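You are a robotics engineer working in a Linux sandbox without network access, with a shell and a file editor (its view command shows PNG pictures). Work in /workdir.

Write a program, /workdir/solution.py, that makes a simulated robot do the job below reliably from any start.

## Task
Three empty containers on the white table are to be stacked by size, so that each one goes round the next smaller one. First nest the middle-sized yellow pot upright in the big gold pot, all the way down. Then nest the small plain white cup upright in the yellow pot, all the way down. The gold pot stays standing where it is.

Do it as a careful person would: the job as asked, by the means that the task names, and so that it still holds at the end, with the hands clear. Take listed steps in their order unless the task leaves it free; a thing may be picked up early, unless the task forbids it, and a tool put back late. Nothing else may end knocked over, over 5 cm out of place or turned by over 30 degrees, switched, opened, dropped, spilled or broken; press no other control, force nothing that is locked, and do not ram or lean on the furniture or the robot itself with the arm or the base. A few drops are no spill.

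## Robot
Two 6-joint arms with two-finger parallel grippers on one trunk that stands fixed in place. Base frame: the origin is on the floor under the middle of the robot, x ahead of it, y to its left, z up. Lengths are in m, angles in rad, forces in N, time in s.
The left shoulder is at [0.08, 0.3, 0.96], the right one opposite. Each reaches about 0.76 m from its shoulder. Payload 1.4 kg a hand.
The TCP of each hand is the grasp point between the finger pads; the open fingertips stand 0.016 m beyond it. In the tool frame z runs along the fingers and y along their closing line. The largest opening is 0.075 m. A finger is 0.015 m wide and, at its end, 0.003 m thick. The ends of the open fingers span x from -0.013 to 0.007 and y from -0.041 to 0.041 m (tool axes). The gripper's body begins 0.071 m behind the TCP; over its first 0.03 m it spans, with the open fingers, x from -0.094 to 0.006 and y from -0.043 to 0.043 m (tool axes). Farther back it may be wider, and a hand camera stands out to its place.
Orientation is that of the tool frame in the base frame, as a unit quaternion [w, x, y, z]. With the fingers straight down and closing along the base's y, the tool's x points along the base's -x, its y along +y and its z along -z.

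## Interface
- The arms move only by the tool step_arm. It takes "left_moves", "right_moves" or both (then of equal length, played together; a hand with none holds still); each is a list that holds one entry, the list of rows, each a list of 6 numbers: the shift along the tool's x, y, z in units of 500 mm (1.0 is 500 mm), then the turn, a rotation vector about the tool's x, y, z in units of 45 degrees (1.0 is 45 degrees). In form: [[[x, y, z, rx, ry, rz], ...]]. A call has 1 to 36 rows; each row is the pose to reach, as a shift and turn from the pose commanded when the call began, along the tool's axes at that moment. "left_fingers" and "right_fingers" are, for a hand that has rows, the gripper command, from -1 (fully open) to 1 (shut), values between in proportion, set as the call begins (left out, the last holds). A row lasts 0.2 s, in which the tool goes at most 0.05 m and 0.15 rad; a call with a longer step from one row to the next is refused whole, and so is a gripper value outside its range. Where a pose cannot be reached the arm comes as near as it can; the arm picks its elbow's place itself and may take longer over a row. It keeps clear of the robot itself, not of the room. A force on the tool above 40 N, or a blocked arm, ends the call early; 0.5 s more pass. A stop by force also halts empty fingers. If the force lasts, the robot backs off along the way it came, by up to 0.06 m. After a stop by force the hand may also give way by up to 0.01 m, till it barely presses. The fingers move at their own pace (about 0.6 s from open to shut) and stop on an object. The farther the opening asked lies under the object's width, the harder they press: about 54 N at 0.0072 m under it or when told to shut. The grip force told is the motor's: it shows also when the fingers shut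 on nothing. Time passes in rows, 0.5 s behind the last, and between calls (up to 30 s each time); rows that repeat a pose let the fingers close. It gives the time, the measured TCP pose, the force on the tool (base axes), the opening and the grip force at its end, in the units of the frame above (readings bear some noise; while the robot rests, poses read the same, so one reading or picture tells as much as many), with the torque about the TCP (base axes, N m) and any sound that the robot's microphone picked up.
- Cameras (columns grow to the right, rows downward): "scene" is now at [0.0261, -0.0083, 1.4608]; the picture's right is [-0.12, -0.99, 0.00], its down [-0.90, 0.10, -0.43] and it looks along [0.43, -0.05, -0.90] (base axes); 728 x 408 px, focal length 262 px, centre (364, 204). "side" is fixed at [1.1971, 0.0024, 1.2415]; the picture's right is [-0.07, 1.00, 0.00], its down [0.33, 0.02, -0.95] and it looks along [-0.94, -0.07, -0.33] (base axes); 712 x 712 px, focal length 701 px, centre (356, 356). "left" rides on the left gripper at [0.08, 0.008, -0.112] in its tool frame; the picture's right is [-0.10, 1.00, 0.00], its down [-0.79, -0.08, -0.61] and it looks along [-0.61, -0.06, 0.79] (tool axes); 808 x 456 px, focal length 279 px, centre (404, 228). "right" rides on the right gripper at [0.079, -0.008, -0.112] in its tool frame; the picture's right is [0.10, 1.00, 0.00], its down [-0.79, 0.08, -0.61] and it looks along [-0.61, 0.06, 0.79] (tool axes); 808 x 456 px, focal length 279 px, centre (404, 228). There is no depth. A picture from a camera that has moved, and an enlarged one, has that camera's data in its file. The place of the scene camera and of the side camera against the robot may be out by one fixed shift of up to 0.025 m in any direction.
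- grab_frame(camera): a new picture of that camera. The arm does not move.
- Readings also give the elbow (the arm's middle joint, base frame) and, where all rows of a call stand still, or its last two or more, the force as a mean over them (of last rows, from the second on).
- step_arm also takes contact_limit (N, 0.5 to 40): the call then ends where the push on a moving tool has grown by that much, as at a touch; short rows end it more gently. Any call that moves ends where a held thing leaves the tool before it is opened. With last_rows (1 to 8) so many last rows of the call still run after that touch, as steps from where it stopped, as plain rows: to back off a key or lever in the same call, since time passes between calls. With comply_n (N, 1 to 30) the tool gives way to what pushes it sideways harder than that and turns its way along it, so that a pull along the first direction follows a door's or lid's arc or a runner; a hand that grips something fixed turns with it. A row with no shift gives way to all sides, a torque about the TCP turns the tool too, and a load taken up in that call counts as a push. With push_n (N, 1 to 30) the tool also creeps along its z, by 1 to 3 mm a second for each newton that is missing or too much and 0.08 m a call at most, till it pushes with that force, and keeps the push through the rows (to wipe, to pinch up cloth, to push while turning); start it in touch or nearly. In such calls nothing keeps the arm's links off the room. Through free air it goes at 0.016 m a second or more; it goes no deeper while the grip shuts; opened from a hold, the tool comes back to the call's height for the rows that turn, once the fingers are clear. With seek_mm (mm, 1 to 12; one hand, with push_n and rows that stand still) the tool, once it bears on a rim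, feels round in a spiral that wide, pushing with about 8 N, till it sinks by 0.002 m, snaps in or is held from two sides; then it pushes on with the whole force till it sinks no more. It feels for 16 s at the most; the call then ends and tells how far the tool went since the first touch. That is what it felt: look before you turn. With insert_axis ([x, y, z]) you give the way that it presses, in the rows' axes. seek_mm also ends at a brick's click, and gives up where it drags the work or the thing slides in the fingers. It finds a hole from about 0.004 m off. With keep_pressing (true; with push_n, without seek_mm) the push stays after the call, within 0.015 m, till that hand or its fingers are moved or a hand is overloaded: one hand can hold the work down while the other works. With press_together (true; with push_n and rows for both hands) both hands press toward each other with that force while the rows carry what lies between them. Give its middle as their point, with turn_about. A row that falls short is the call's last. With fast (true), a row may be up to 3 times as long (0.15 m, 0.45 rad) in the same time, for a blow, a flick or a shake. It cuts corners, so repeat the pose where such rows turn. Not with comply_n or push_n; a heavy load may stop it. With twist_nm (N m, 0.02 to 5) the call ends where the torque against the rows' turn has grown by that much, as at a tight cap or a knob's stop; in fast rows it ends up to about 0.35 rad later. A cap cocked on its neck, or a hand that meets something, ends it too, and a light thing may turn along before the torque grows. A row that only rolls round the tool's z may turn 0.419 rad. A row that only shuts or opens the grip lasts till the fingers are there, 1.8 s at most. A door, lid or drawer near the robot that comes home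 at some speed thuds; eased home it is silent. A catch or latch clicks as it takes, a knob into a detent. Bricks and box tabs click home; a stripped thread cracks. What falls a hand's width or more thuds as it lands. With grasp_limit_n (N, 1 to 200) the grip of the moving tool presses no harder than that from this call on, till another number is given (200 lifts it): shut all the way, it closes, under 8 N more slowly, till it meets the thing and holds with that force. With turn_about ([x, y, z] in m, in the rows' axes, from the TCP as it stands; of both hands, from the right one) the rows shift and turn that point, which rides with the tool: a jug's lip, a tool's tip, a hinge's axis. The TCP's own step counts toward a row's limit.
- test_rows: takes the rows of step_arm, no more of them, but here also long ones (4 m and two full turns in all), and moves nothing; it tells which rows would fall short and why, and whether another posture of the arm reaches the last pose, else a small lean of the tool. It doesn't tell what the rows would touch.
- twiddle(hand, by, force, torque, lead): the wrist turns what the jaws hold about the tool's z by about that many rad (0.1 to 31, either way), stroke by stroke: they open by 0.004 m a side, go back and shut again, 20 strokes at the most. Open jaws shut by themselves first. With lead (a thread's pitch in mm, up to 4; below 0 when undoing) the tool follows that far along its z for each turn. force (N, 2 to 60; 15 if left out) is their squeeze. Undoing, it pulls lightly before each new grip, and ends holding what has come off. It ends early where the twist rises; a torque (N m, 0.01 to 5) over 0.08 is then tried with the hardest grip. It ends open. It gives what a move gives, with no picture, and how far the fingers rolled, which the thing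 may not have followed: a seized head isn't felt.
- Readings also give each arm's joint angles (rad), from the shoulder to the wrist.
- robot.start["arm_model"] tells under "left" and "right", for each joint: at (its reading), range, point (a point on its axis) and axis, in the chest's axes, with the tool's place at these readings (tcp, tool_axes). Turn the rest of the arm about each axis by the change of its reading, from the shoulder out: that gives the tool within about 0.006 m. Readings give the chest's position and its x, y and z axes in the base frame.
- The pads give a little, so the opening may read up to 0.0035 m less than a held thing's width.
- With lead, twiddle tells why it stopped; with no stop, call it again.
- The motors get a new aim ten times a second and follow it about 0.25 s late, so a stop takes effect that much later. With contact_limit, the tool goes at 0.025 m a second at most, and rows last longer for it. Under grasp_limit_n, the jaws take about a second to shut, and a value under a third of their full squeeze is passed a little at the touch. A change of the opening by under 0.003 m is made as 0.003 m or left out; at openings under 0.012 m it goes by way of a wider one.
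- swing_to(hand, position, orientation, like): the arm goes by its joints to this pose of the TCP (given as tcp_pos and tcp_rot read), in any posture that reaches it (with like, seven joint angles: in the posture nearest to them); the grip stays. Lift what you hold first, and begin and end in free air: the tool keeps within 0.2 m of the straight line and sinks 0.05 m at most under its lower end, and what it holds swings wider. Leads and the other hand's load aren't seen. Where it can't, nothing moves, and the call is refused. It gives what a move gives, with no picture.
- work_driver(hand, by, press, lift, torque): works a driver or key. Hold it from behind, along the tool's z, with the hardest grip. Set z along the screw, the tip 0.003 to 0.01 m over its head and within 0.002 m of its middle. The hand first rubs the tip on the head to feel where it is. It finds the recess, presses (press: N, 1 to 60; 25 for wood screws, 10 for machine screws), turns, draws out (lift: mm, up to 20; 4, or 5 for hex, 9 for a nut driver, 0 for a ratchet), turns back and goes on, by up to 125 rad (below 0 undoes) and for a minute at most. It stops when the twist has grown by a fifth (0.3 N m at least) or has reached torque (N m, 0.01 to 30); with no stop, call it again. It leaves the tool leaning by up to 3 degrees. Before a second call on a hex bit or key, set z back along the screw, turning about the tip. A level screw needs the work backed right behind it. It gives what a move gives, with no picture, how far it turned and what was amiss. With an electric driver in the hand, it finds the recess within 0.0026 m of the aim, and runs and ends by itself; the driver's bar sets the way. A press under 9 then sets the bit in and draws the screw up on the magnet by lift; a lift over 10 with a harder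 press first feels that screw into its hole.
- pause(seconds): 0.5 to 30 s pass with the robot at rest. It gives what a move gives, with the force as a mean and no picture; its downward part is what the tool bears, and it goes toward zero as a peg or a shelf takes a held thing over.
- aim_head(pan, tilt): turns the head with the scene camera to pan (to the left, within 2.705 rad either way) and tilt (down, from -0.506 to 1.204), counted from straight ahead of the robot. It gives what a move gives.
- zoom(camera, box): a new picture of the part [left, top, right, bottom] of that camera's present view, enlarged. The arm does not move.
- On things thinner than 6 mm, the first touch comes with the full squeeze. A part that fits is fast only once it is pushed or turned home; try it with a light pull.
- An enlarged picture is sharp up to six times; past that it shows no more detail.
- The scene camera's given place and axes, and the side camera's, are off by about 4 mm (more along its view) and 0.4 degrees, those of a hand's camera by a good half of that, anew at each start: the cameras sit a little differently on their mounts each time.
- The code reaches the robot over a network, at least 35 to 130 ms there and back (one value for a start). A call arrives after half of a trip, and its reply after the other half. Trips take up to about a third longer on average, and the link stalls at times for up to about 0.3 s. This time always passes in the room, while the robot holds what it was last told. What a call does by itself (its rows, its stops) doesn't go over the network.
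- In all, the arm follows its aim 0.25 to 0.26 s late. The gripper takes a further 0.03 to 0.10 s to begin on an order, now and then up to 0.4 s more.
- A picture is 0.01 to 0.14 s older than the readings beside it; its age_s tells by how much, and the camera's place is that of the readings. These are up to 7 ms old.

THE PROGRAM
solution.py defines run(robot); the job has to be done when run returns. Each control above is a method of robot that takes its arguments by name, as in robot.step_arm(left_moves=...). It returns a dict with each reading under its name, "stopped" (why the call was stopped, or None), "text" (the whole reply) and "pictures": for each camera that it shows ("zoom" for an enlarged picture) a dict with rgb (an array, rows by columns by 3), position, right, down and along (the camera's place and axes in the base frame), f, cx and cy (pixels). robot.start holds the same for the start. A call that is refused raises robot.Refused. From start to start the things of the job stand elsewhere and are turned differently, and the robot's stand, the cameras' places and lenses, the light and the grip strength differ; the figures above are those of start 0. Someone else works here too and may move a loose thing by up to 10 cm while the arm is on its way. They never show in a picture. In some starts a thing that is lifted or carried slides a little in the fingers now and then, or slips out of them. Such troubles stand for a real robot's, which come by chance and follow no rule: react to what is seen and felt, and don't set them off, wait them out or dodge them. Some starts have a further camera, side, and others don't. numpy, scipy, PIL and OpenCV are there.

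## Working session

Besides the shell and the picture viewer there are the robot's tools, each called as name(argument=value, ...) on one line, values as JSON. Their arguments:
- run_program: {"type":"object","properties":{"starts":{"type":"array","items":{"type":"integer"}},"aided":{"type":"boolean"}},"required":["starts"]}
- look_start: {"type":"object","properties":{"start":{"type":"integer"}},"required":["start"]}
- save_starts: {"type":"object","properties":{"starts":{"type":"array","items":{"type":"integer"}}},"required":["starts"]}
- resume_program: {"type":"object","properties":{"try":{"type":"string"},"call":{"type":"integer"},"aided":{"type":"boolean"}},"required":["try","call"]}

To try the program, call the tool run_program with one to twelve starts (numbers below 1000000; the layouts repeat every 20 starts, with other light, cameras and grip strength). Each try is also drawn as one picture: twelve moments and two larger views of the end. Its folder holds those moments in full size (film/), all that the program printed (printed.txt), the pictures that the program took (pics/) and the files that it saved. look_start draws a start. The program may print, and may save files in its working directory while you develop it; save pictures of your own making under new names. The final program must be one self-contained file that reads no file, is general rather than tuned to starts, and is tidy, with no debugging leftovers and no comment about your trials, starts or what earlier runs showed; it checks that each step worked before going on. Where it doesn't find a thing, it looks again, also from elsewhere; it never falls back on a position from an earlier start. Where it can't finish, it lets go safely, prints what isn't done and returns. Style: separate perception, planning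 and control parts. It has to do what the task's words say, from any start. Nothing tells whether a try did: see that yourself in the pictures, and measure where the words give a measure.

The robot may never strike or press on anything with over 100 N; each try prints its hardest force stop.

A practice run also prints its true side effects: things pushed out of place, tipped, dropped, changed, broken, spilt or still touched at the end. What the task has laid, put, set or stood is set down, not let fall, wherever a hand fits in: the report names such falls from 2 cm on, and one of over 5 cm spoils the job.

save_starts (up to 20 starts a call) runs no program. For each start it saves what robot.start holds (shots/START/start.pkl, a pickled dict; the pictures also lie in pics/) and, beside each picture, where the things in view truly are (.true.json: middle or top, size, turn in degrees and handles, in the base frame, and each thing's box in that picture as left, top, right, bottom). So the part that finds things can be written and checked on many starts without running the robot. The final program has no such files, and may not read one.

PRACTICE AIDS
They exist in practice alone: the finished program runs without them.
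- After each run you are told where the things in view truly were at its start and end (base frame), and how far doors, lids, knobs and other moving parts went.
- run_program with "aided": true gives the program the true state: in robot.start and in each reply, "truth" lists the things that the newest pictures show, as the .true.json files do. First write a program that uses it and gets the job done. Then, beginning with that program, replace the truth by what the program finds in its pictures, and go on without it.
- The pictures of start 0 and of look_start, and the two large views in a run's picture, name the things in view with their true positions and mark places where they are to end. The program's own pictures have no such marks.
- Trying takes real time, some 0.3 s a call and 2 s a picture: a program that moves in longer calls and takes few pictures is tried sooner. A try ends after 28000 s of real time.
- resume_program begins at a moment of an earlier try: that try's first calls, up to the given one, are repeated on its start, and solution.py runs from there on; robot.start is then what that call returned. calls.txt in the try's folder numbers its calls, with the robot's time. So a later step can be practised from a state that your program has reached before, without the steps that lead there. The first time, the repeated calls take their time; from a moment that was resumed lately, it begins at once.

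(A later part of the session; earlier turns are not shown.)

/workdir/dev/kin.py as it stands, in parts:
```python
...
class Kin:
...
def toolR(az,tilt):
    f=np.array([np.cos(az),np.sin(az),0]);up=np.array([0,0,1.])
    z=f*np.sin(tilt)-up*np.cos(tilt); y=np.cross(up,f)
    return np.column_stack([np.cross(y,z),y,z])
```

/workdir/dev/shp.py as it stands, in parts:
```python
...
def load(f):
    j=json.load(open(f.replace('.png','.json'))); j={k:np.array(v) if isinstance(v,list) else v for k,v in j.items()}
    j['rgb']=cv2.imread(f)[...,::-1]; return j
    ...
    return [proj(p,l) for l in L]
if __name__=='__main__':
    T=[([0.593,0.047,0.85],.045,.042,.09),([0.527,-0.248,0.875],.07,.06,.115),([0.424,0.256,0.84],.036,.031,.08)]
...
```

View /workdir/tmp/a.png

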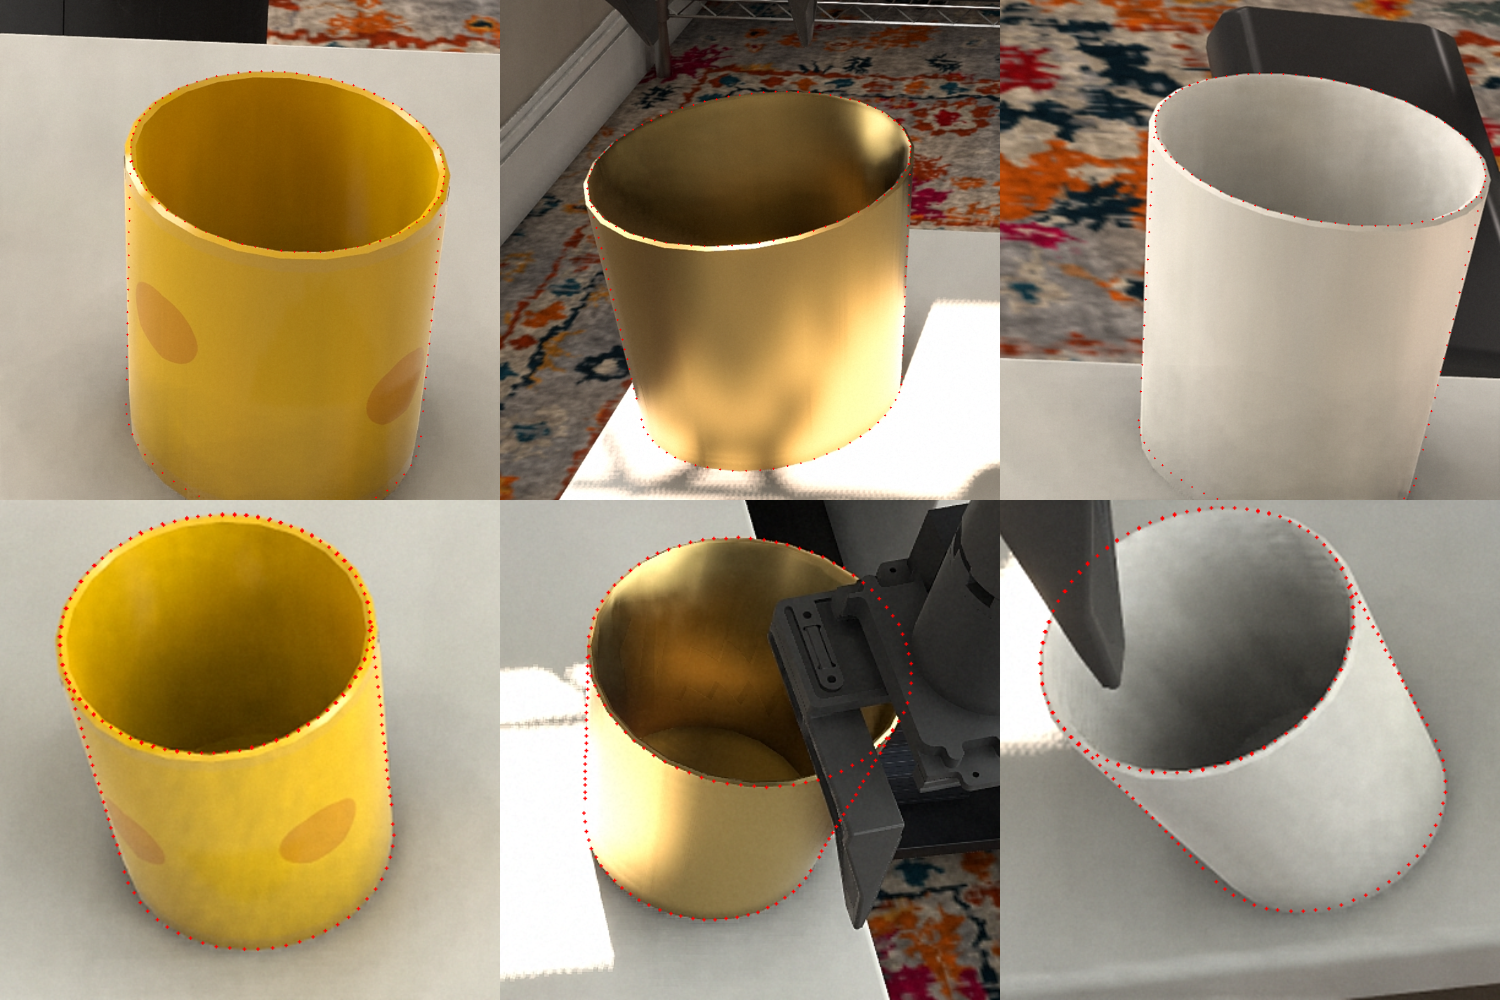

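```bash
cd /workdir/dev; cat > h.py <<'E'
import numpy as np,pickle
from scipy.spatial.transform import Rotation as Rot, Slerp
from kin import *
np.set_printoptions(precision=4,suppress=True,linewidth=160)
def proj(p,P):
    d=np.array(P)-p['position']
    return np.array([p['cx']+p['f']*d@p['right']/(d@p['along']),p['cy']+p['f']*d@p['down']/(d@p['along'])]),d@p['along']
class H:
    def __init__(s,robot):
        s.robot=robot;s.r=robot.start;s.pics=dict(robot.start['pictures']);s.T={t['name']:t for t in robot.start.get('truth',[])};s.log=[]
        s.kin={a:Kin(robot.start,a) for a in('left','right')}
    def pose(s,a):
        q=s.r[a+'_tcp_rot'];return np.array(s.r[a+'_tcp_pos']),Rot.from_quat([*q[1:],q[0]]).as_matrix()
    def upd(s,r):
        for t in r.get('truth',[]): s.T[t['name']]=t
    def move(s,a,p,R=None,gap=None,step=.025,hold=1,**kw):
        p0,R0=s.pose(a); R=R0 if R is None else R; p=p0 if p is None else np.array(p)
        d=R0.T@(p-p0); w=Rot.from_matrix(R0.T@R).as_rotvec()
        n=min(34,max(1,int(np.ceil(1.5*max(np.linalg.norm(d)/step,np.linalg.norm(w)/.12)))))
        u=np.arange(1,n+1)/n;u=u*u*(3-2*u);u=np.r_[u,[1]*hold]
        rows=[list(np.r_[d*x/.5,w*x/(np.pi/4)]) for x in u]
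        k={a+'_moves':[rows]}
        if gap is not None:k[a+'_fingers']=float(1-gap/.0375)
        s.r=s.robot.step_arm(**k,**kw);s.upd(s.r)
        p1,R1=s.pose(a)
        print(f"  {a} t={s.r['time']} err",np.round((p1-p)*1e3,1),np.round(np.degrees(Rot.from_matrix(R1@R.T).as_rotvec()),1),'F',s.r[a+'_wrist_force'],'gap',s.r[a+'_finger_gap'],s.r[a+'_gripper_force'],s.r['stopped'] or '',[l for l in s.r['text'].split('\n') if 'sound' in l or 'hear' in l])
        return s.r
    def grip(s,a,gap,n=5,**kw): return s.move(a,None,gap=gap,hold=n,**kw)
    def frame(s,cam,tag=''):
        r=s.robot.grab_frame(camera=cam);s.upd(r);s.pics[cam]=r['pictures'][cam];s.keep(r['pictures'][cam],cam,tag);return r['pictures'][cam]
    def keep(s,p,cam,tag): s.log.append(dict(pic=p,cam=cam,tag=tag,T=dict(s.T),r={k:v for k,v in s.r.items() if k not in('pictures','text','truth')}))
    def zoom(s,cam,P,size,tag=''):
        p=s.pics[cam];uv,d=proj(p,P);hh,ww=p['rgb'].shape[:2];h=p['f']*size/d;w=h*ww/hh
        u=np.clip(uv[0],w,ww-w);v=np.clip(uv[1],h,hh-h)
        r=s.robot.zoom(camera=cam,box=[int(u-w),int(v-h),int(u+w),int(v+h)]);s.upd(r);s.keep(r['pictures']['zoom'],cam+'z',tag);return r['pictures']['zoom']
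    def show(s,n): t=s.T[n];print('   TRUE',n,t['centre'],'tilt',t['tilt'],'yaw',t['yaw'],t['foot_top_z'])
    def save(s): pickle.dump(s.log,open('log.pkl','wb'))
def azim(a,p): return np.arctan2(p[1]-(.3 if a=='left' else -.3),p[0]-.06)
E
cat > mont.py <<'E'
import sys,pickle,cv2,numpy as np
def montage(ims,cols,w,out):
    ims=[cv2.resize(i,(w,int(i.shape[0]*w/i.shape[1])),interpolation=cv2.INTER_AREA) for i in ims]
    rows=[]
    for r in range(0,len(ims),cols):
        g=ims[r:r+cols];h=max(i.shape[0] for i in g)
        g=[np.pad(i,((0,h-i.shape[0]),(0,0),(0,0))) for i in g]+[np.zeros((h,w,3),np.uint8)]*(cols-len(g))
        rows.append(np.hstack(g))
    cv2.imwrite(out,np.vstack(rows)[...,::-1])
if __name__=='__main__':
    L=pickle.load(open(sys.argv[1]+'/log.pkl','rb'));ims=[]
    for i,e in enumerate(L):
        if e['cam'] in sys.argv[2].split(','):
            im=e['pic']['rgb'].copy();cv2.putText(im,f"{i} {e['tag']}",(5,30),0,1,(255,0,0),2);ims.append(im)
    montage(ims,int(sys.argv[3]),int(sys.argv[4]),sys.argv[5] if len(sys.argv)>5 else '/workdir/tmp/a.png')
E
cd ..; cat > solution.py <<'E'
import sys; sys.path.insert(0,'/workdir/dev')
from h import *
def run(robot):
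    h=H(robot);a='left';n='mixing cup'
    p,R=h.pose(a);h.move(a,p+[0,0,.04])
    for tilt,depth in ((0,0.0),(0,0.015),(35,0.0),(35,0.012),(50,0.008)):
        print('== tilt',tilt,'depth',depth)
        c=np.array(h.T[n]['centre'])+[0,0,.04]
        R=toolR(azim(a,c),np.radians(tilt))
        h.move(a,c+[0,0,.05],R,gap=.03);h.move(a,c+[0,0,.05],R)
        h.frame(a,f'pre {tilt}')
        g=c-[0,0,depth]
        h.move(a,g,R);h.move(a,g,R)
        h.grip(a,.075,grasp_limit_n=20)
        h.zoom('side',c,.09,f'grip {tilt} {depth}');h.show(n)
        h.move(a,g+[0,0,.018],R);h.move(a,None,hold=5)
        h.zoom('side',c,.09,f'lift {tilt} {depth}');h.show(n);h.frame(a,f'lift {tilt}')
        h.move(a,g,R,step=.01)
        h.grip(a,.03)
        h.move(a,c+[0,0,.05],R);h.frame('side');h.show(n)
    h.save()
E
```

```text
(no output)
```

run_program(starts=[0], aided=true)

```text
start 0: the program ran to its end; ended at 101 s after 76 calls; force stops 0; side effects: mix cup is still touched; picture: runs/003_start0/film.png
truly, at the start (base frame, m): marker pot middle [0.593, 0.047, 0.805], turned 175.0 degrees; pencil pot middle [0.527, -0.248, 0.818], turned 108.0 degrees; mixing cup middle [0.424, 0.256, 0.8], turned 57.0 degrees
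truly, at the end (base frame, m): marker pot middle [0.593, 0.047, 0.805], turned 175.0 degrees; pencil pot middle [0.527, -0.248, 0.818], turned 108.0 degrees; mixing cup middle [0.411, 0.264, 0.82], turned 56.0 degrees
=61.7 err [ 0.4  0.2 -0.7] [-0.  -0.4  0. ] F [-0.4, -0.4, 0.5] gap 0.0291 0.1  []
  left t=63.1 err [-2.7  0.5 -7.5] [-0.1  0.3  0. ] F [0.3, 0.0, -2.8] gap 0.0291 0.1  []
   TRUE mixing cup [0.442, 0.258, 0.8] tilt 0 yaw 56.0 [0.76, 0.84]
== tilt 35 depth 0.012
  left t=64.2 err [ 1.4 -1.2  3.1] [ 0.2  0.  -0. ] F [-1.1, 0.8, -1.4] gap 0.0291 0.0  []
  left t=65.1 err [2.6 0.2 3.1] [-0.  -0.5  0.1] F [0.8, -0.7, 0.1] gap 0.0291 0.0  []
  left t=66.8 err [1.9 0.3 4.6] [-0.  -0.6  0.1] F [0.4, -0.7, 1.6] gap 0.0291 0.0  []
  left t=67.8 err [1.3 0.3 1.5] [-0.  -0.5  0.1] F [0.4, -1.1, 2.5] gap 0.0291 0.0  []
  left t=74.3 err [ 3.8 -0.4  2.6] [-0.  -0.7 -0. ] F [-0.1, 0.3, 3.1] gap 0.0384 0.1  []
   TRUE mixing cup [0.442, 0.259, 0.8] tilt 1 yaw 56.0 [0.76, 0.841]
  left t=75.5 err [ -8.3   1.2 -12.8] [ 0.4  1.7 -0.4] F [0.4, -0.3, -2.7] gap 0.0384 0.0  []
  left t=77.3 err [-0.2  0.   0. ] [0.  0.1 0. ] F [0.1, -0.4, -2.3] gap 0.0386 0.0  []
   TRUE mixing cup [0.427, 0.26, 0.801] tilt 2 yaw 56.0 [0.759, 0.843]
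  left t=78.6 err [-1.7  0.1  5.7] [-0.   0.2 -0.1] F [-2.6, -0.8, 1.9] gap 0.0388 0.0  []
  left t=80.6 err [ 2.2 -1.2  1.1] [-0.3 -0.5  0. ] F [0.5, 0.1, 1.4] gap 0.0299 0.1  []
  left t=82.1 err [-3.1  0.2 -9.6] [-0.1  1.2 -0. ] F [-0.4, -0.1, -2.0] gap 0.0299 0.2  []
   TRUE mixing cup [0.436, 0.259, 0.8] tilt 0 yaw 56.0 [0.76, 0.84]
== tilt 50 depth 0.008
  left t=83.8 err [2.9 0.3 5. ] [-0.  -0.4  0. ] F [3.5, -1.4, 0.0] gap 0.0299 0.0  []
  left t=84.8 err [-0.9  0.4 -0.2] [ 0.1 -0.3  0.1] F [3.7, 0.5, 0.4] gap 0.0299 0.0  []
  left t=86.4 err [ 3.5 -0.1  7.3] [ 0.  -1.   0.1] F [-0.5, -0.2, 1.7] gap 0.0299 0.1  []
  left t=87.4 err [4.7 0.2 5.5] [-0.1 -1.3  0. ] F [-0.9, -0.7, 1.4] gap 0.0299 0.0  []
  left t=94.0 err [ 7.5 -1.3  8. ] [-0.4 -2.1 -0.1] F [-1.3, -0.2, 4.6] gap 0.0435 0.0  []
   TRUE mixing cup [0.449, 0.259, 0.804] tilt 9 yaw 55.0 [0.757, 0.851]
  left t=95.0 err [-1.7 -0.3 -6.1] [-0.1  0.4  0.1] F [0.3, -0.1, 0.6] gap 0.0439 0.0  []
  left t=96.8 err [-0.1  0.   0. ] [0. 0. 0.] F [0.7, -0.7, 0.1] gap 0.0439 0.0  []
   TRUE mixing cup [0.433, 0.261, 0.802] tilt 5 yaw 55.0 [0.758, 0.847]
  left t=98.1 err [ 4.3 -0.9 11.5] [-0.2 -1.   0.1] F [-2.3, 0.9, 8.7] gap 0.0439 0.0  []
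  left t=99.9 err [ 0.4 -0.3  0. ] [ 0.1 -0.2 -0.2] F [-2.9, 0.8, 8.7] gap 0.0435 16.2  []
  left t=101.3 err [-18.7   3.1 -28.8] [0.7 6.1 0.2] F [1.6, -0.8, -2.0] gap 0.0433 16.4  []
   TRUE mixing cup [0.411, 0.264, 0.82] tilt 2 yaw 56.0 [0.778, 0.861]
```

```bash
cd /workdir; cat runs/003_start0/printed.txt | head -62; python3 dev/mont.py runs/003_start0 sidez 5 340; python3 dev/mont.py runs/003_start0 left 3 540 tmp/b.png
```

```text
  left t=1.4 err [-1.4 -1.  -6.9] [ 0.   0.9 -0.2] F [0.6, 0.6, -1.6] gap 0.075 0.0  []
== tilt 0 depth 0.0
  left t=3.0 err [ 0.5  1.9 10.3] [ 0.2 -1.3  0.4] F [-5.0, 0.3, -1.5] gap 0.0303 0.0  []
  left t=4.0 err [1.  0.3 1.3] [-0.  -0.1  0.1] F [-4.3, 0.9, 0.1] gap 0.0303 0.0  []
  left t=5.6 err [ 2.3 -0.5  0.9] [-0.  -0.3  0. ] F [-1.5, 0.3, 0.6] gap 0.0303 0.0  []
  left t=6.6 err [ 1.3 -0.6 -0.1] [-0.  -0.2 -0.2] F [0.0, 0.4, 1.6] gap 0.0303 0.0  []
  left t=13.1 err [-3.1  0.5  1.6] [ 0.   0.7 -0.1] F [-2.9, 0.3, 3.9] gap 0.0505 0.1  []
   TRUE mixing cup [0.425, 0.257, 0.8] tilt 1 yaw 58.0 [0.76, 0.841]
  left t=14.2 err [ -4.7   1.  -11.7] [ 0.2  1.3 -0.1] F [0.1, -0.3, -2.0] gap 0.0507 0.0  []
  left t=16.0 err [0.1 0.  0.1] [0. 0. 0.] F [0.6, 0.1, -2.1] gap 0.0507 0.0  []
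   TRUE mixing cup [0.422, 0.258, 0.804] tilt 1 yaw 58.0 [0.762, 0.845]
  left t=17.3 err [ 4.6 -1.   4. ] [-0.1 -0.9  0.1] F [1.7, 0.4, -1.5] gap 0.0508 0.1  []
  left t=20.1 err [-0.3  0.   0. ] [0. 0. 0.] F [-0.3, 0.1, -0.8] gap 0.0298 0.0  []
  left t=21.4 err [-2.5 -0.1 -5.2] [0.  0.7 0.1] F [0.3, -0.4, -2.6] gap 0.0298 0.1  []
   TRUE mixing cup [0.433, 0.256, 0.8] tilt 0 yaw 58.0 [0.76, 0.84]
== tilt 0 depth 0.015
  left t=22.5 err [ 2.1 -1.2 10.8] [-0.2 -1.7 -0. ] F [-4.7, 0.3, -0.4] gap 0.0298 0.1  []
  left t=23.5 err [-1.  -0.4 -3.6] [0.  0.8 0.1] F [-3.2, 0.4, -1.1] gap 0.0298 0.1  []
  left t=25.3 err [ 4.2  0.5 10. ] [-0.  -0.6 -0. ] F [8.5, -1.9, 5.6] gap 0.0298 0.1  []
  left t=26.3 err [ 4.3 -0.5  8.6] [-0.1 -1.1 -0.3] F [4.1, -0.7, 9.7] gap 0.0296 0.0  []
  left t=33.3 err [-0.1 -0.1  6.6] [-0.  -0.1 -0. ] F [4.0, -0.5, 5.1] gap 0.05 0.1  []
   TRUE mixing cup [0.439, 0.256, 0.802] tilt 3 yaw 57.0 [0.759, 0.844]
  left t=34.4 err [ 3.6  0.1 -4.5] [-0.3 -1.4 -0. ] F [2.8, -1.2, 9.9] gap 0.05 0.0  []
  left t=36.1 err [0.  0.1 0.1] [0. 0. 0.] F [2.9, -0.7, 10.2] gap 0.05 0.1  []
   TRUE mixing cup [0.439, 0.256, 0.801] tilt 3 yaw 57.0 [0.759, 0.844]
  left t=37.7 err [ 3.6 -0.6 12.3] [-0.2 -1.3  0.1] F [-2.1, 0.6, 14.4] gap 0.05 0.1  []
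  left t=40.2 err [ -7.1   1.1 -15.4] [0.3 2.  0. ] F [-2.0, -0.7, 7.6] gap 0.0299 0.1  []
  left t=42.0 err [ -7.2   1.5 -24.5] [0.3 3.7 0.2] F [-0.7, -0.2, -1.5] gap 0.0303 0.0  []
   TRUE mixing cup [0.44, 0.257, 0.8] tilt 0 yaw 56.0 [0.76, 0.84]
== tilt 35 depth 0.0
  left t=44.6 err [ 1.2 -1.2  3.6] [ 0.1 -0.4 -0. ] F [4.2, 0.0, 0.3] gap 0.0303 0.0  []
  left t=45.6 err [ 0.2 -0.2  1.1] [-0.2 -0.2  0. ] F [2.5, -0.6, 0.6] gap 0.0303 0.1  []
  left t=47.3 err [1.8 0.  6.7] [-0.2 -1.1  0.1] F [-0.4, -0.3, 1.8] gap 0.0303 0.1  []
  left t=48.2 err [-1.4  0.6 -2.7] [-0.1  0.3 -0.2] F [-0.2, -0.6, -0.6] gap 0.0303 0.2  []
  left t=54.8 err [ 4.1 -1.8  3. ] [-0.  -0.9 -0.1] F [-0.5, 0.0, 4.5] gap 0.0467 0.1  []
   TRUE mixing cup [0.442, 0.258, 0.8] tilt 0 yaw 57.0 [0.76, 0.84]
  left t=56.0 err [ -8.9   1.1 -14. ] [ 0.3  2.5 -0.2] F [0.0, 0.0, -3.3] gap 0.0469 0.0  []
  left t=57.8 err [ 0.2 -0.1  0.2] [-0. -0. -0.] F [0.0, -0.2, -3.4] gap 0.0469 0.0  []
   TRUE mixing cup [0.428, 0.259, 0.804] tilt 3 yaw 57.0 [0.761, 0.846]
  left t=59.1 err [ 5.2 -0.9 10.3] [-0.2 -0.9  0. ] F [0.6, 0.3, 0.4] gap 0.0471 0.0  []
  left t=61.7 err [ 0.4  0.2 -0.7] [-0.  -0.4  0. ] F [-0.4, -0.4, 0.5] gap 0.0291 0.1  []
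  left t=63.1 err [-2.7  0.5 -7.5] [-0.1  0.3  0. ] F [0.3, 0.0, -2.8] gap 0.0291 0.1  []
   TRUE mixing cup [0.442, 0.258, 0.8] tilt 0 yaw 56.0 [0.76, 0.84]
== tilt 35 depth 0.012
  left t=64.2 err [ 1.4 -1.2  3.1] [ 0.2  0.  -0. ] F [-1.1, 0.8, -1.4] gap 0.0291 0.0  []
  left t=65.1 err [2.6 0.2 3.1] [-0.  -0.5  0.1] F [0.8, -0.7, 0.1] gap 0.0291 0.0  []
  left t=66.8 err [1.9 0.3 4.6] [-0.  -0.6  0.1] F [0.4, -0.7, 1.6] gap 0.0291 0.0  []
  left t=67.8 err [1.3 0.3 1.5] [-0.  -0.5  0.1] F [0.4, -1.1, 2.5] gap 0.0291 0.0  []
  left t=74.3 err [ 3.8 -0.4  2.6] [-0.  -0.7 -0. ] F [-0.1, 0.3, 3.1] gap 0.0384 0.1  []
   TRUE mixing cup [0.442, 0.259, 0.8] tilt 1 yaw 56.0 [0.76, 0.841]
  left t=75.5 err [ -8.3   1.2 -12.8] [ 0.4  1.7 -0.4] F [0.4, -0.3, -2.7] gap 0.0384 0.0  []
  left t=77.3 err [-0.2  0.   0. ] [0.  0.1 0. ] F [0.1, -0.4, -2.3] gap 0.0386 0.0  []
   TRUE mixing cup [0.427, 0.26, 0.801] tilt 2 yaw 56.0 [0.759, 0.843]
  left t=78.6 err [-1.7  0.1  5.7] [-0.   0.2 -0.1] F [-2.6, -0.8, 1.9] gap 0.0388 0.0  []
  left t=80.6 err [ 2.2 -1.2  1.1] [-0.3 -0.5  0. ] F [0.5, 0.1, 1.4] gap 0.0299 0.1  []
  left t=82.1 err [-3.1  0.2 -9.6] [-0.1  1.2 -0. ] F [-0.4, -0.1, -2.0] gap 0.0299 0.2  []
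   TRUE mixing cup [0.436, 0.259, 0.8] tilt 0 yaw 56.0 [0.76, 0.84]
== tilt 50 depth 0.008
  left t=83.8 err [2.9 0.3 5. ] [-0.  -0.4  0. ] F [3.5, -1.4, 0.0] gap 0.0299 0.0  []
  left t=84.8 err [-0.9  0.4 -0.2] [ 0.1 -0.3  0.1] F [3.7, 0.5, 0.4] gap 0.0299 0.0  []
  left t=86.4 err [ 3.5 -0.1  7.3] [ 0.  -1.   0.1] F [-0.5, -0.2, 1.7] gap 0.0299 0.1  []
  left t=87.4 err [4.7 0.2 5.5] [-0.1 -1.3  0. ] F [-0.9, -0.7, 1.4] gap 0.0299 0.0  []
```

View /workdir/tmp/a.png

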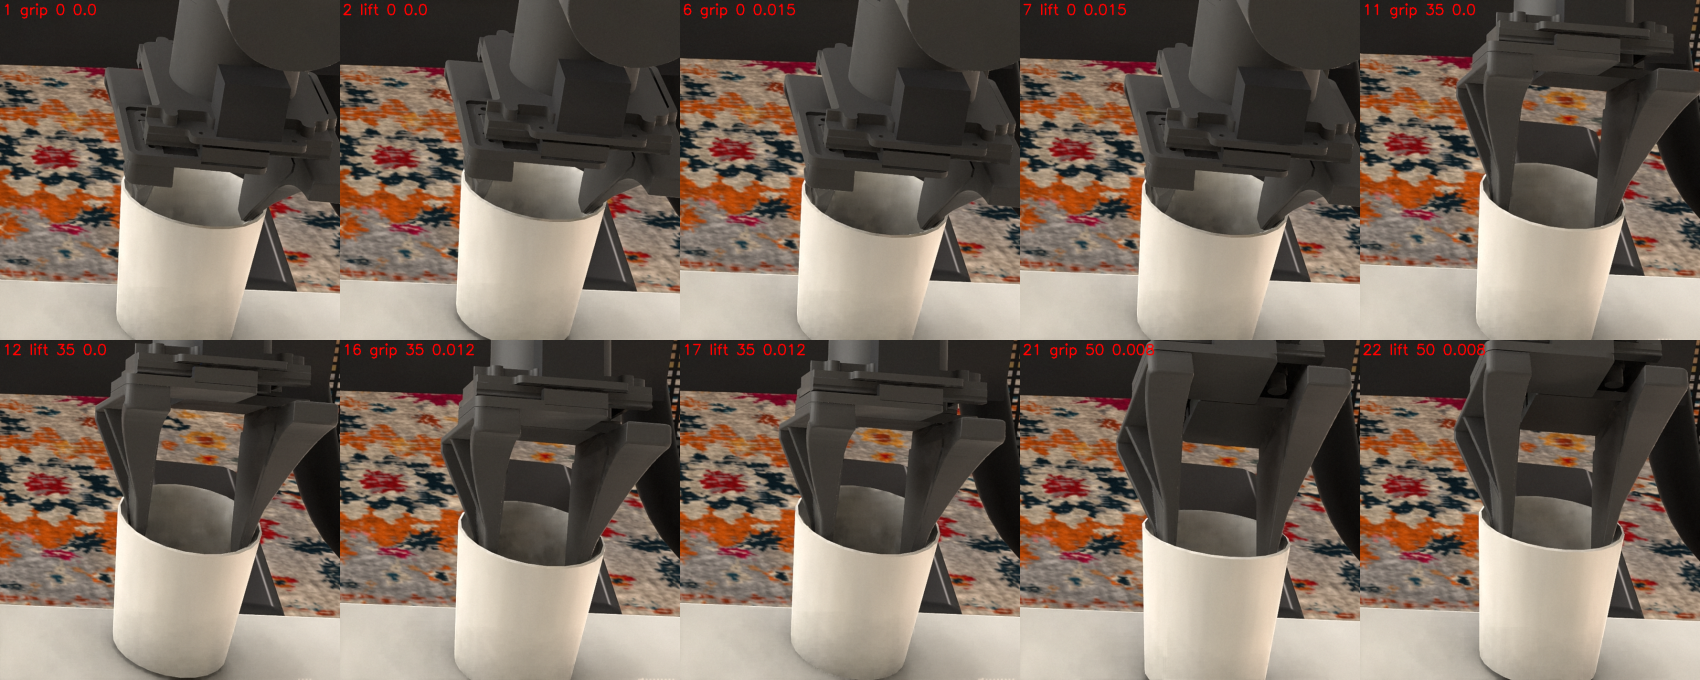

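View /workdir/tmp/b.png

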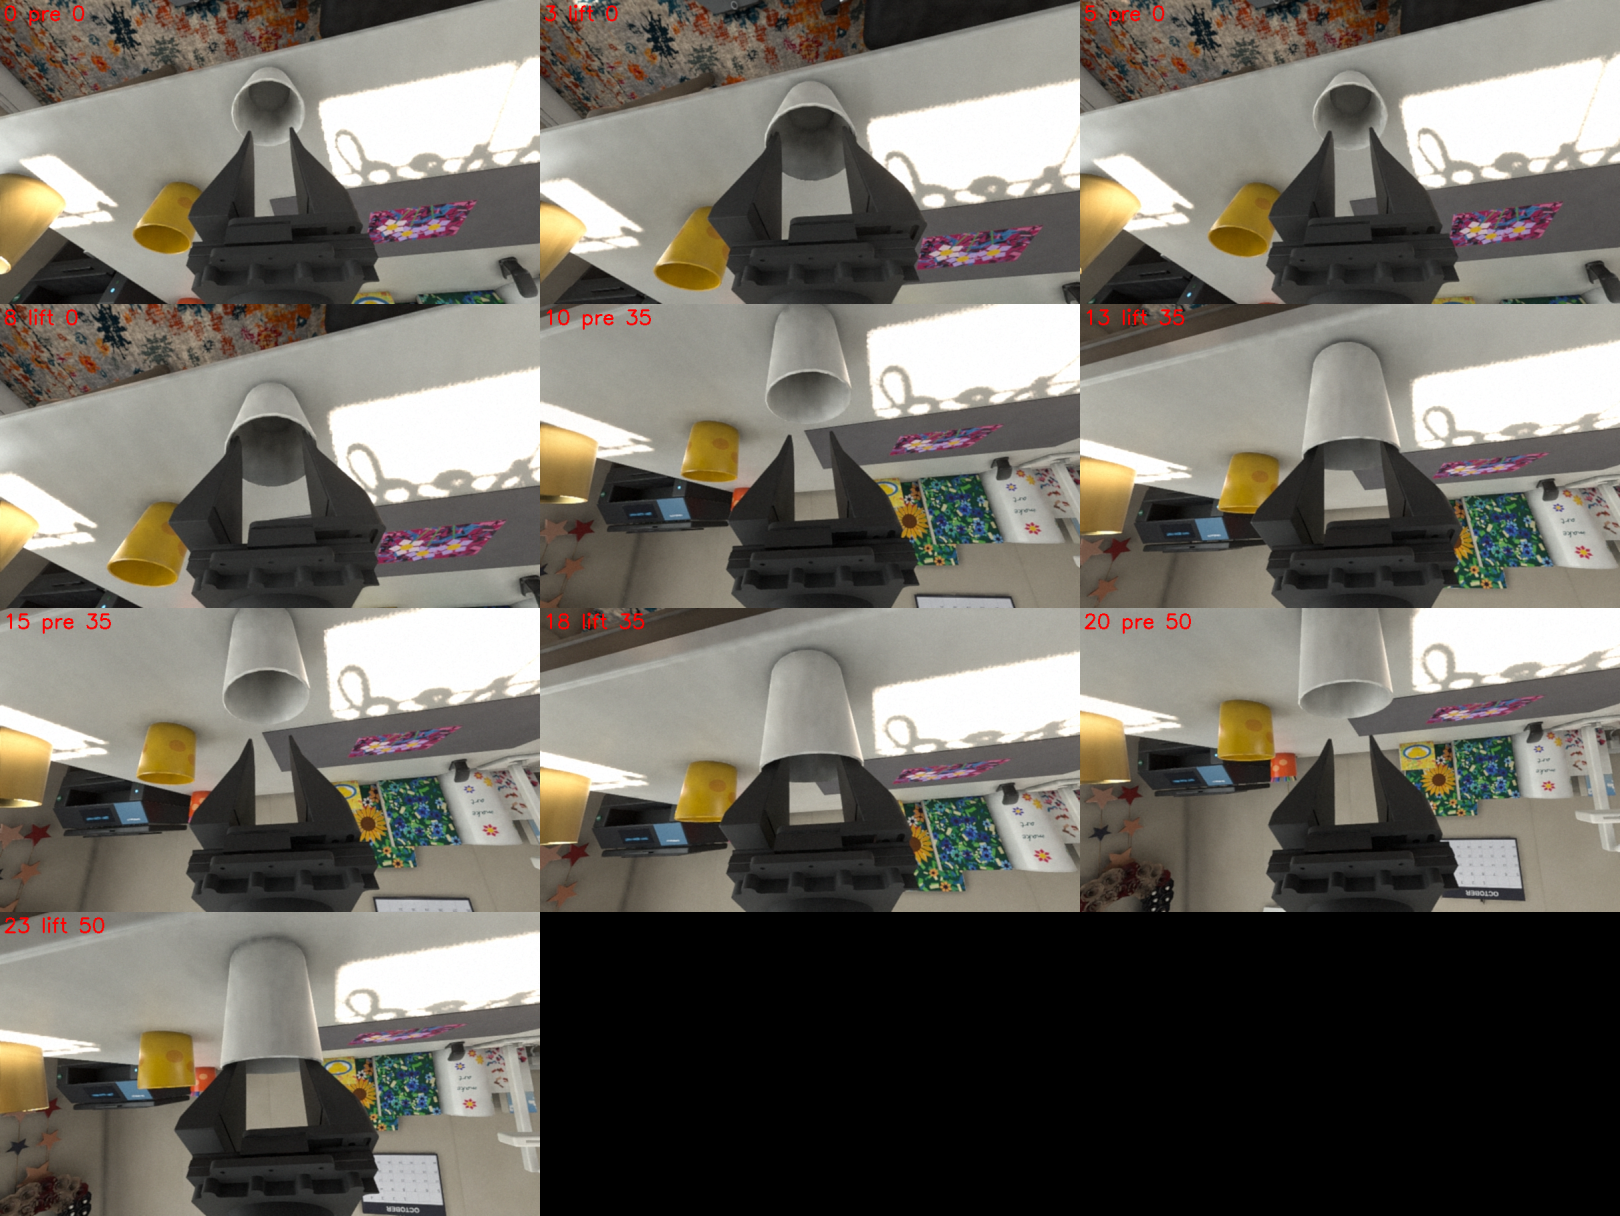

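```bash
cd /workdir; cat > solution.py <<'E'
import sys; sys.path.insert(0,'/workdir/dev')
from h import *
def run(robot):
    h=H(robot);rng=np.random.default_rng(0);out=[]
    for a in ('left','right'):
        p,R=h.pose(a);h.move(a,p+[0,0,.07])
    for a in ('left','right'):
        sy=1 if a=='left' else -1
        base=np.array([.06,.3*sy,0])
        k=h.kin[a]
        def P(az,r,z): return base+[r*np.cos(az),r*np.sin(az),z]
        cp=P(0,.4,1.0);cR=toolR(0,.7);q=Rot.from_matrix(cR).as_quat()
        h.r=robot.swing_to(hand=a,position=list(cp),orientation=[q[3],*q[:3]])
        def go(p,R,n,hold=1,tag=''):
            nonlocal cp,cR
            d=cR.T@(p-cp);w=Rot.from_matrix(cR.T@R).as_rotvec()
            n=max(n,int(np.ceil(1.5*max(np.linalg.norm(d)/.035,np.linalg.norm(w)/.12))))
            u=np.arange(1,n+1)/n;u=u*u*(3-2*u);u=np.r_[u,[1]*hold]
            h.r=robot.step_arm(**{a+'_moves':[[list(np.r_[d*x/.5,w*x/(np.pi/4)]) for x in u]]})
            cp,cR=p,R;rec(tag)
        def rec(tag):
            pm,Rm=h.pose(a);qm=np.array(h.r[a+'_joint angles'])[k.idx]
            qc,ok=k.ik(cp,cR,qm,margin=0);qf,_=k.ik(pm,Rm,qm,margin=0)
            out.append((a,tag,qc,qm,qf,cp,pm))
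            print(a[0],tag,ok,'dq',np.round((qc-out[-2][2])*1e3) if len(out)>1 else '','lag',np.round((qc-qf)*1e3),'p',np.round((pm-cp)*1e3,1),h.r[a+'_wrist_force'],h.r['stopped'] or '')
        rec('swing')
        for i in range(7):
            az=-sy*rng.uniform(0,.45);r=rng.uniform(.38,.6);z=rng.uniform(.96,1.0);t=rng.uniform(.75,.9)
            go(P(az,r,z),toolR(az+rng.uniform(-.3,.3),t),3,tag='big')
            if i%2==0:
                h.r=robot.pause(seconds=3);rec('pause')
            for j in range(3):
                go(cp+rng.normal(size=3)*.007,cR,2,tag='small')
    pickle.dump(out,open('out.pkl','wb'))
E
```

```text
(no output)
```

run_program(starts=[5,10], aided=true)

```text
start 5: the program ran to its end; ended at 110 s after 68 calls; force stops 0; side effects: none; picture: runs/004_start5/film.png
truly, at the start (base frame, m): marker pot middle [0.498, 0.128, 0.805], turned 28.0 degrees; pencil pot middle [0.527, -0.152, 0.818], turned -158.0 degrees; mixing cup middle [0.429, 0.327, 0.8], turned -120.0 degrees
truly, at the end (base frame, m): marker pot middle [0.498, 0.128, 0.805], turned 28.0 degrees; pencil pot middle [0.527, -0.152, 0.818], turned -158.0 degrees; mixing cup middle [0.429, 0.327, 0.8], turned -120.0 degrees
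True dq [-15. -17.  48. -30. -11. -11.] lag [ -4.  -7.   5.  -9.  -5. -10.] p [-0.8  1.  -1.8] [2.8, 2.4, 1.4] 
r small True dq [  5.   1. -39.  38.   3.   3.] lag [  0.  -6. -13.   8.   2.  -4.] p [-1.8 -0.4 -6.4] [0.4, 0.0, -2.2] 
r small True dq [ 20.   2. -42.  39.  14.  14.] lag [ 6. -4. -9.  7.  8.  3.] p [-0.1 -1.5 -3.8] [-0.6, -1.2, -1.8] 
r big True dq [-136.  322. -482.  182.   86.   87.] lag [ -1.   8. -11.  12.  11.   6.] p [-0.7  1.9  1.2] [-5.3, -1.2, -2.3] 
r small True dq [  4.  13. -27.  14.   3.   3.] lag [  2.  12. -15.  11.  13.   8.] p [-1.4  0.5  1.7] [-4.7, -1.5, -1.4] 
r small True dq [-29. -23.  36. -13. -20. -21.] lag [ -0. -10.   6.   0.  -0.  -5.] p [ 1.6  0.8 -2.4] [3.7, 2.7, 1.1] 
r small True dq [ 21. -14.  28. -13.  14.  15.] lag [  8. -16.   9.  -8.  12.   7.] p [ 1.2 -2.2 -5.5] [4.3, 0.6, 1.6] 
r big True dq [-173.  142. -228.  104. -223. -234.] lag [  1.   9. -11.   7.  -3.  -4.] p [-1.  -0.7  1.4] [-0.1, 0.7, 0.4] 
r pause True dq [0. 0. 0. 0. 0. 0.] lag [  1.  10. -12.   8.  -3.  -4.] p [-1.  -0.8  1.2] [-2.2, 0.3, -0.1] 
r small True dq [ -2.   8.  21. -28.  -1.  -1.] lag [-0. 19. -3. -1. -3. -6.] p [-1.5 -0.3  8.2] [-0.4, 0.6, 1.6] 
r small True dq [ 11. -70. 113. -44.   8.   8.] lag [  5. -15.   4.  -4.   2.   3.] p [ 0.8 -2.2 -6.5] [7.7, -0.5, 2.7] 
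r small True dq [ -3. -17. -26.  43.  -2.  -2.] lag [  2. -12. -14.  11.   0.   1.] p [-0.1 -1.  -9.7] [-0.5, -0.7, -2.0] 
r big True dq [ 336. -181.  430. -391.  284.  271.] lag [ 5. -4.  2. -8. 12.  4.] p [-0.4 -1.1 -2.3] [3.2, 1.0, 0.2] 
r small True dq [ -7.  20. -52.  31.  -5.  -4.] lag [  1.  15. -17.  14.   6.   1.] p [-1.7 -0.1  2.4] [-4.5, -1.9, -1.0] 
r small True dq [  7.  16. -17.   1.   6.   4.] lag [  5.  12. -12.   9.  10.   2.] p [-0.9 -1.2  2.2] [-3.5, -2.1, -1.3] 
r small True dq [ 27. -11.  69. -56.  21.  17.] lag [ 7.  3. -5. -1. 14.  6.] p [-0.6 -1.8 -0.8] [1.4, 1.0, 1.1] 
r big True dq [-378.  185. -421.  355.  -78.  -51.] lag [-3. 11. -7.  7. -2. -5.] p [-0.4  1.5  3.7] [-4.5, 0.4, -2.4] 
r pause True dq [ 0.  0. -0.  0. -0.  0.] lag [-3. 10. -5.  6. -2. -5.] p [-0.2  1.5  3.8] [-4.5, -1.4, -2.3] 
r small True dq [  9. -11.  29. -18.   6.   6.] lag [ 2.  1.  5. -4.  5.  1.] p [ 0.2 -0.   2. ] [1.8, 0.2, 2.1] 
r small True dq [  4.  42. -48.   7.   3.   3.] lag [  4.  15. -18.   2.   5.   4.] p [-3.7 -2.   0.8] [-5.4, -0.7, -1.4] 
r small True dq [-18. -61.  59.   1. -13. -13.] lag [ -3. -16.   7.   2.  -3.  -5.] p [ 2.4  1.7 -4.9] [9.5, 1.4, 1.7]

start 10: the program ran to its end; ended at 109 s after 68 calls; force stops 0; side effects: none; picture: runs/004_start10/film.png
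truly, at the start (base frame, m): marker pot middle [0.53, 0.074, 0.805], turned -155.0 degrees; pencil pot middle [0.516, -0.115, 0.818], turned -47.0 degrees; mixing cup middle [0.484, 0.211, 0.8], turned 40.0 degrees
truly, at the end (base frame, m): marker pot middle [0.53, 0.074, 0.805], turned -155.0 degrees; pencil pot middle [0.516, -0.115, 0.818], turned -47.0 degrees; mixing cup middle [0.484, 0.211, 0.8], turned 40.0 degrees
-0.5] 
r small True dq [-15. -17.  48. -31. -11. -11.] lag [-7. -5.  3. -2. -7. -5.] p [-0.3  1.8 -1. ] [0.4, 1.1, 0.7] 
r small True dq [  5.   1. -39.  38.   3.   3.] lag [ -3.  -4. -10.   5.  -6.  -2.] p [-1.4 -0.3 -4.7] [-1.8, 0.1, -1.2] 
r small True dq [ 20.   2. -42.  39.  14.  14.] lag [ 3. -1. -7.  5.  2.  3.] p [-0.3 -1.4 -2.8] [-2.1, -1.6, -1.5] 
r big True dq [-136.  321. -481.  182.   86.   87.] lag [ -2.  19. -24.  18.   8.   6.] p [-2.8  1.5  2.4] [-5.4, -1.4, -2.5] 
r small True dq [  4.  13. -28.  15.   3.   3.] lag [-2. 11. -8.  3.  2.  4.] p [-1.6  0.6  3. ] [-6.6, -3.1, -3.8] 
r small True dq [-29. -23.  36. -13. -20. -21.] lag [ -4. -11.  14. -10.  -6.  -2.] p [ 1.2  1.3 -1. ] [5.9, 2.1, 1.1] 
r small True dq [ 21. -14.  28. -13.  14.  15.] lag [  4. -15.   9. -10.   2.   6.] p [ 0.7 -1.7 -5.3] [4.6, 1.5, 1.2] 
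r big True dq [-173.  142. -228.  104. -223. -234.] lag [ -4.  11. -11.  10.  -5.  -6.] p [-0.8  1.6  2.7] [-6.1, 0.6, -2.3] 
r pause True dq [-0. -0. -0.  0. -0.  0.] lag [-4. 11. -9.  9. -5. -6.] p [-0.6  1.5  2.9] [-5.8, 0.1, -2.8] 
r small True dq [ -2.   8.  21. -28.  -1.  -2.] lag [-3. 15.  3.  1. -4. -6.] p [-0.1  1.2  8.8] [0.0, 0.8, 2.3] 
r small True dq [ 11. -70. 114. -45.   8.   8.] lag [  2. -13.   3.  -4.   0.   1.] p [ 0.2 -1.  -5.9] [5.9, 0.0, 0.8] 
r small True dq [ -3. -16. -27.  43.  -2.  -2.] lag [  1. -15.  -8.   3.   1.  -0.] p [ -0.6  -0.3 -10.3] [1.2, -0.4, -1.2] 
r big True dq [ 336. -181.  431. -391.  284.  271.] lag [  2. -14.   9.  -9.   4.   4.] p [ 0.9 -0.1 -4.2] [5.5, 1.9, 0.8] 
r small True dq [ -7.  21. -52.  31.  -5.  -4.] lag [-2.  6. -6.  8. -1.  1.] p [-0.4  0.8  1.8] [-3.5, -1.0, -0.7] 
r small True dq [  7.  16. -17.   1.   6.   4.] lag [ 2.  9. -8.  8.  3.  5.] p [-0.2 -0.9  2.5] [-3.4, -2.2, -1.6] 
r small True dq [ 27. -11.  69. -56.  21.  17.] lag [  6.  -1.  11. -11.   8.  10.] p [ 1.4 -1.4  1.9] [3.9, 1.2, 1.0] 
r big True dq [-377.  185. -422.  355.  -78.  -51.] lag [-3.  5.  4. -4. -2. -1.] p [-0.2  1.2  3.2] [-5.5, -0.8, -1.5] 
r pause True dq [0. 0. 0. 0. 0. 0.] lag [-3.  6.  1.  1. -2. -0.] p [-0.   1.1  3.3] [-4.8, 0.2, -0.7] 
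r small True dq [  9. -11.  29. -18.   6.   6.] lag [  3.  -4.  12. -10.   5.   4.] p [ 0.5 -0.9  0.9] [3.2, -0.3, 2.0] 
r small True dq [  4.  42. -49.   7.   3.   3.] lag [ 5. 10. -7. -4.  8.  5.] p [-2.4 -1.8  1.7] [-4.5, -1.6, -1.0] 
r small True dq [-18. -61.  59.   1. -13. -13.] lag [ -4. -19.  11.  -3.  -0.  -3.] p [ 2.1  2.5 -5.6] [4.0, 1.0, 0.8]
```

```bash
cd /workdir; head -22 runs/004_start10/printed.txt | cut -c1-150; python3 -c "
import pickle,numpy as np
np.set_printoptions(precision=1,suppress=True,linewidth=150)
for s in (5,10):
  o=pickle.load(open(f'runs/004_start{s}/out.pkl','rb'))
  for a in('left','right'):
    L=[x for x in o if x[0]==a]
    qc=np.array([x[2] for x in L]);qf=np.array([x[4] for x in L]);lag=(qc-qf)[1:]*1e3;dq=np.diff(qf,axis=0)*1e3
    print(s,a)
    for nm,f in (('pos',lambda j:dq[:,j]>6),('neg',lambda j:dq[:,j]<-6)):
        print('  ',nm,np.array([lag[f(j),j].mean() for j in range(6)]),np.array([lag[f(j),j].std() for j in range(6)]))
"
```

```text
  left t=1.8 err [-1.2  0.  -6.1] [ 0.   0.9 -0. ] F [0.0, 0.1, -2.8] gap 0.075 0.1  []
  right t=3.6 err [-0.7  0.1 -5.7] [ 0.   0.9 -0. ] F [-0.3, 0.1, -2.7] gap 0.075 0.0  []
l swing True dq  lag [ 6. -6.  7. -0.  6.  4.] p [1.8 1.6 0.2] [7.3, 0.0, 3.1] 
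l big True dq [ 329.  138.   26. -203.  157.  169.] lag [  3.  11. -10.  -7.   5.   7.] p [-3.7  2.  -0. ] [-3.1, 1.1, 0.5] 
l pause True dq [0. 0. 0. 0. 0. 0.] lag [ 3. 11. -9. -8.  5.  7.] p [-3.6  1.8  0.1] [-3.4, 1.6, 0.0] 
l small True dq [-26.  -7. -18.  22. -18. -20.] lag [ -1.   4. -13.   9.  -1.  -1.] p [-1.6  0.1 -2.2] [-2.4, 0.5, -2.0] 
l small True dq [ 28.  -3.  21. -14.  19.  21.] lag [ 3. -0.  8. -5.  5.  8.] p [1.3 0.2 2.4] [1.7, -0.2, 1.6] 
l small True dq [ 42.  24. -23.   4.  28.  32.] lag [  3.   8. -14.   0.   6.   8.] p [-3.3  1.8 -1.9] [-3.5, 2.7, -1.5] 
l big True dq [ -78. -169.  103.  -26. -300. -307.] lag [ -6. -13.   5.   4. -10.  -8.] p [ 1.9 -2.1 -2.4] [3.3, -1.7, 0.7] 
l small True dq [ -4.  23. -62.  39.  -3.  -3.] lag [ -7.  10. -12.   9.  -8.  -6.] p [-1.9 -1.4  0.7] [-3.8, 0.1, -2.2] 
l small True dq [ -3. -22.  -3.  25.  -2.  -2.] lag [ -4. -10. -11.   9.  -4.  -4.] p [-0.7 -1.1 -7.2] [0.2, -1.6, -1.8] 
l small True dq [ 14.  10.  15. -27.  11.  10.] lag [ 2.  0.  4. -4.  1.  5.] p [0.3 0.7 1. ] [1.6, 0.8, 1.7] 
l big True dq [ -38.  416. -464.   83.  -81.  -85.] lag [-4.  9. -8.  2. -6. -3.] p [-1.8 -0.8  1.7] [-10.0, 1.1, -4.2] 
l pause True dq [ 0.  0. -0.  0.  0. -0.] lag [-4.  9. -8.  4. -7. -5.] p [-1.4 -0.8  2.2] [-5.5, 0.2, -1.1] 
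l small True dq [ -6.  13. -29.  17.  -4.  -4.] lag [-5.  7. -1.  1. -8. -6.] p [-0.9 -1.6  2.8] [-5.7, 0.3, -1.6] 
l small True dq [  5. -18.   4.  13.   3.   3.] lag [-0. -7. -4.  8. -2. -1.] p [ 1.  -0.3 -4.1] [1.4, -0.8, -0.3] 
l small True dq [  13.   53. -119.   64.    9.    9.] lag [  3.  15. -12.   8.   3.   7.] p [-1.   1.5  4. ] [-9.2, 2.7, -3.2] 
l big True dq [ -54. -356.  636. -360.   19.   41.] lag [ -3. -14.  13.  -9.   5.   6.] p [ 1.2 -2.1 -2.4] [4.6, -1.4, 1.5] 
l small True dq [-42.  34. -77.  48. -32. -27.] lag [-3.  9. -6.  4. -2. -5.] p [-1.1 -0.9  2.5] [-3.6, -0.7, -0.9] 
l small True dq [ 21.  15. -17.  -1.  16.  14.] lag [ 7.  8. -8.  2.  7.  5.] p [-1.1  2.7  1. ] [-4.0, 1.6, -1.8] 
l small True dq [ 21.  22. -36.  13.  16.  14.] lag [  7.   9. -11.   4.  10.   6.] p [-1.5  2.4  0.4] [-3.8, 1.2, -0.7] 
l big True dq [ -29.  407. -571.  280.  115.   85.] lag [-5.  8. -7.  3. -1.  3.] p [-1.4 -2.5  2.3] [-6.7, 1.0, -2.0] 
5 left
   pos [4.3 9.9 7.2 6.7 7.7 6.6] [1.3 5.  8.6 4.8 2.6 2.4]
   neg [ -3.4 -15.7  -6.8  -8.2  -3.7  -6.6] [2.  7.3 8.2 7.9 3.2 3.1]
5 right
   pos [4.9 9.9 3.8 9.5 9.  3.7] [2.1 2.6 4.2 2.3 3.1 1.6]
   neg [ -2.7 -12.8 -11.4  -3.5  -5.5  -7.6] [1.9 4.  3.7 6.3 3.4 2.3]
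10 left
   pos [ 3.7 10.4  6.7  5.7  5.2  6. ] [2.1 2.6 8.2 2.8 2.9 1.9]
   neg [ -4.2 -15.8  -8.6  -7.6  -5.3  -4.5] [1.4 5.1 3.3 5.4 2.4 2.3]
10 right
   pos [ 3.1 10.3  8.2  6.1  4.6  4.8] [1.6 3.4 3.9 5.2 3.2 2.2]
   neg [ -4.2 -13.5  -9.   -4.4  -5.9  -4.1] [1.1 3.2 5.4 6.  1.7 2. ]
```

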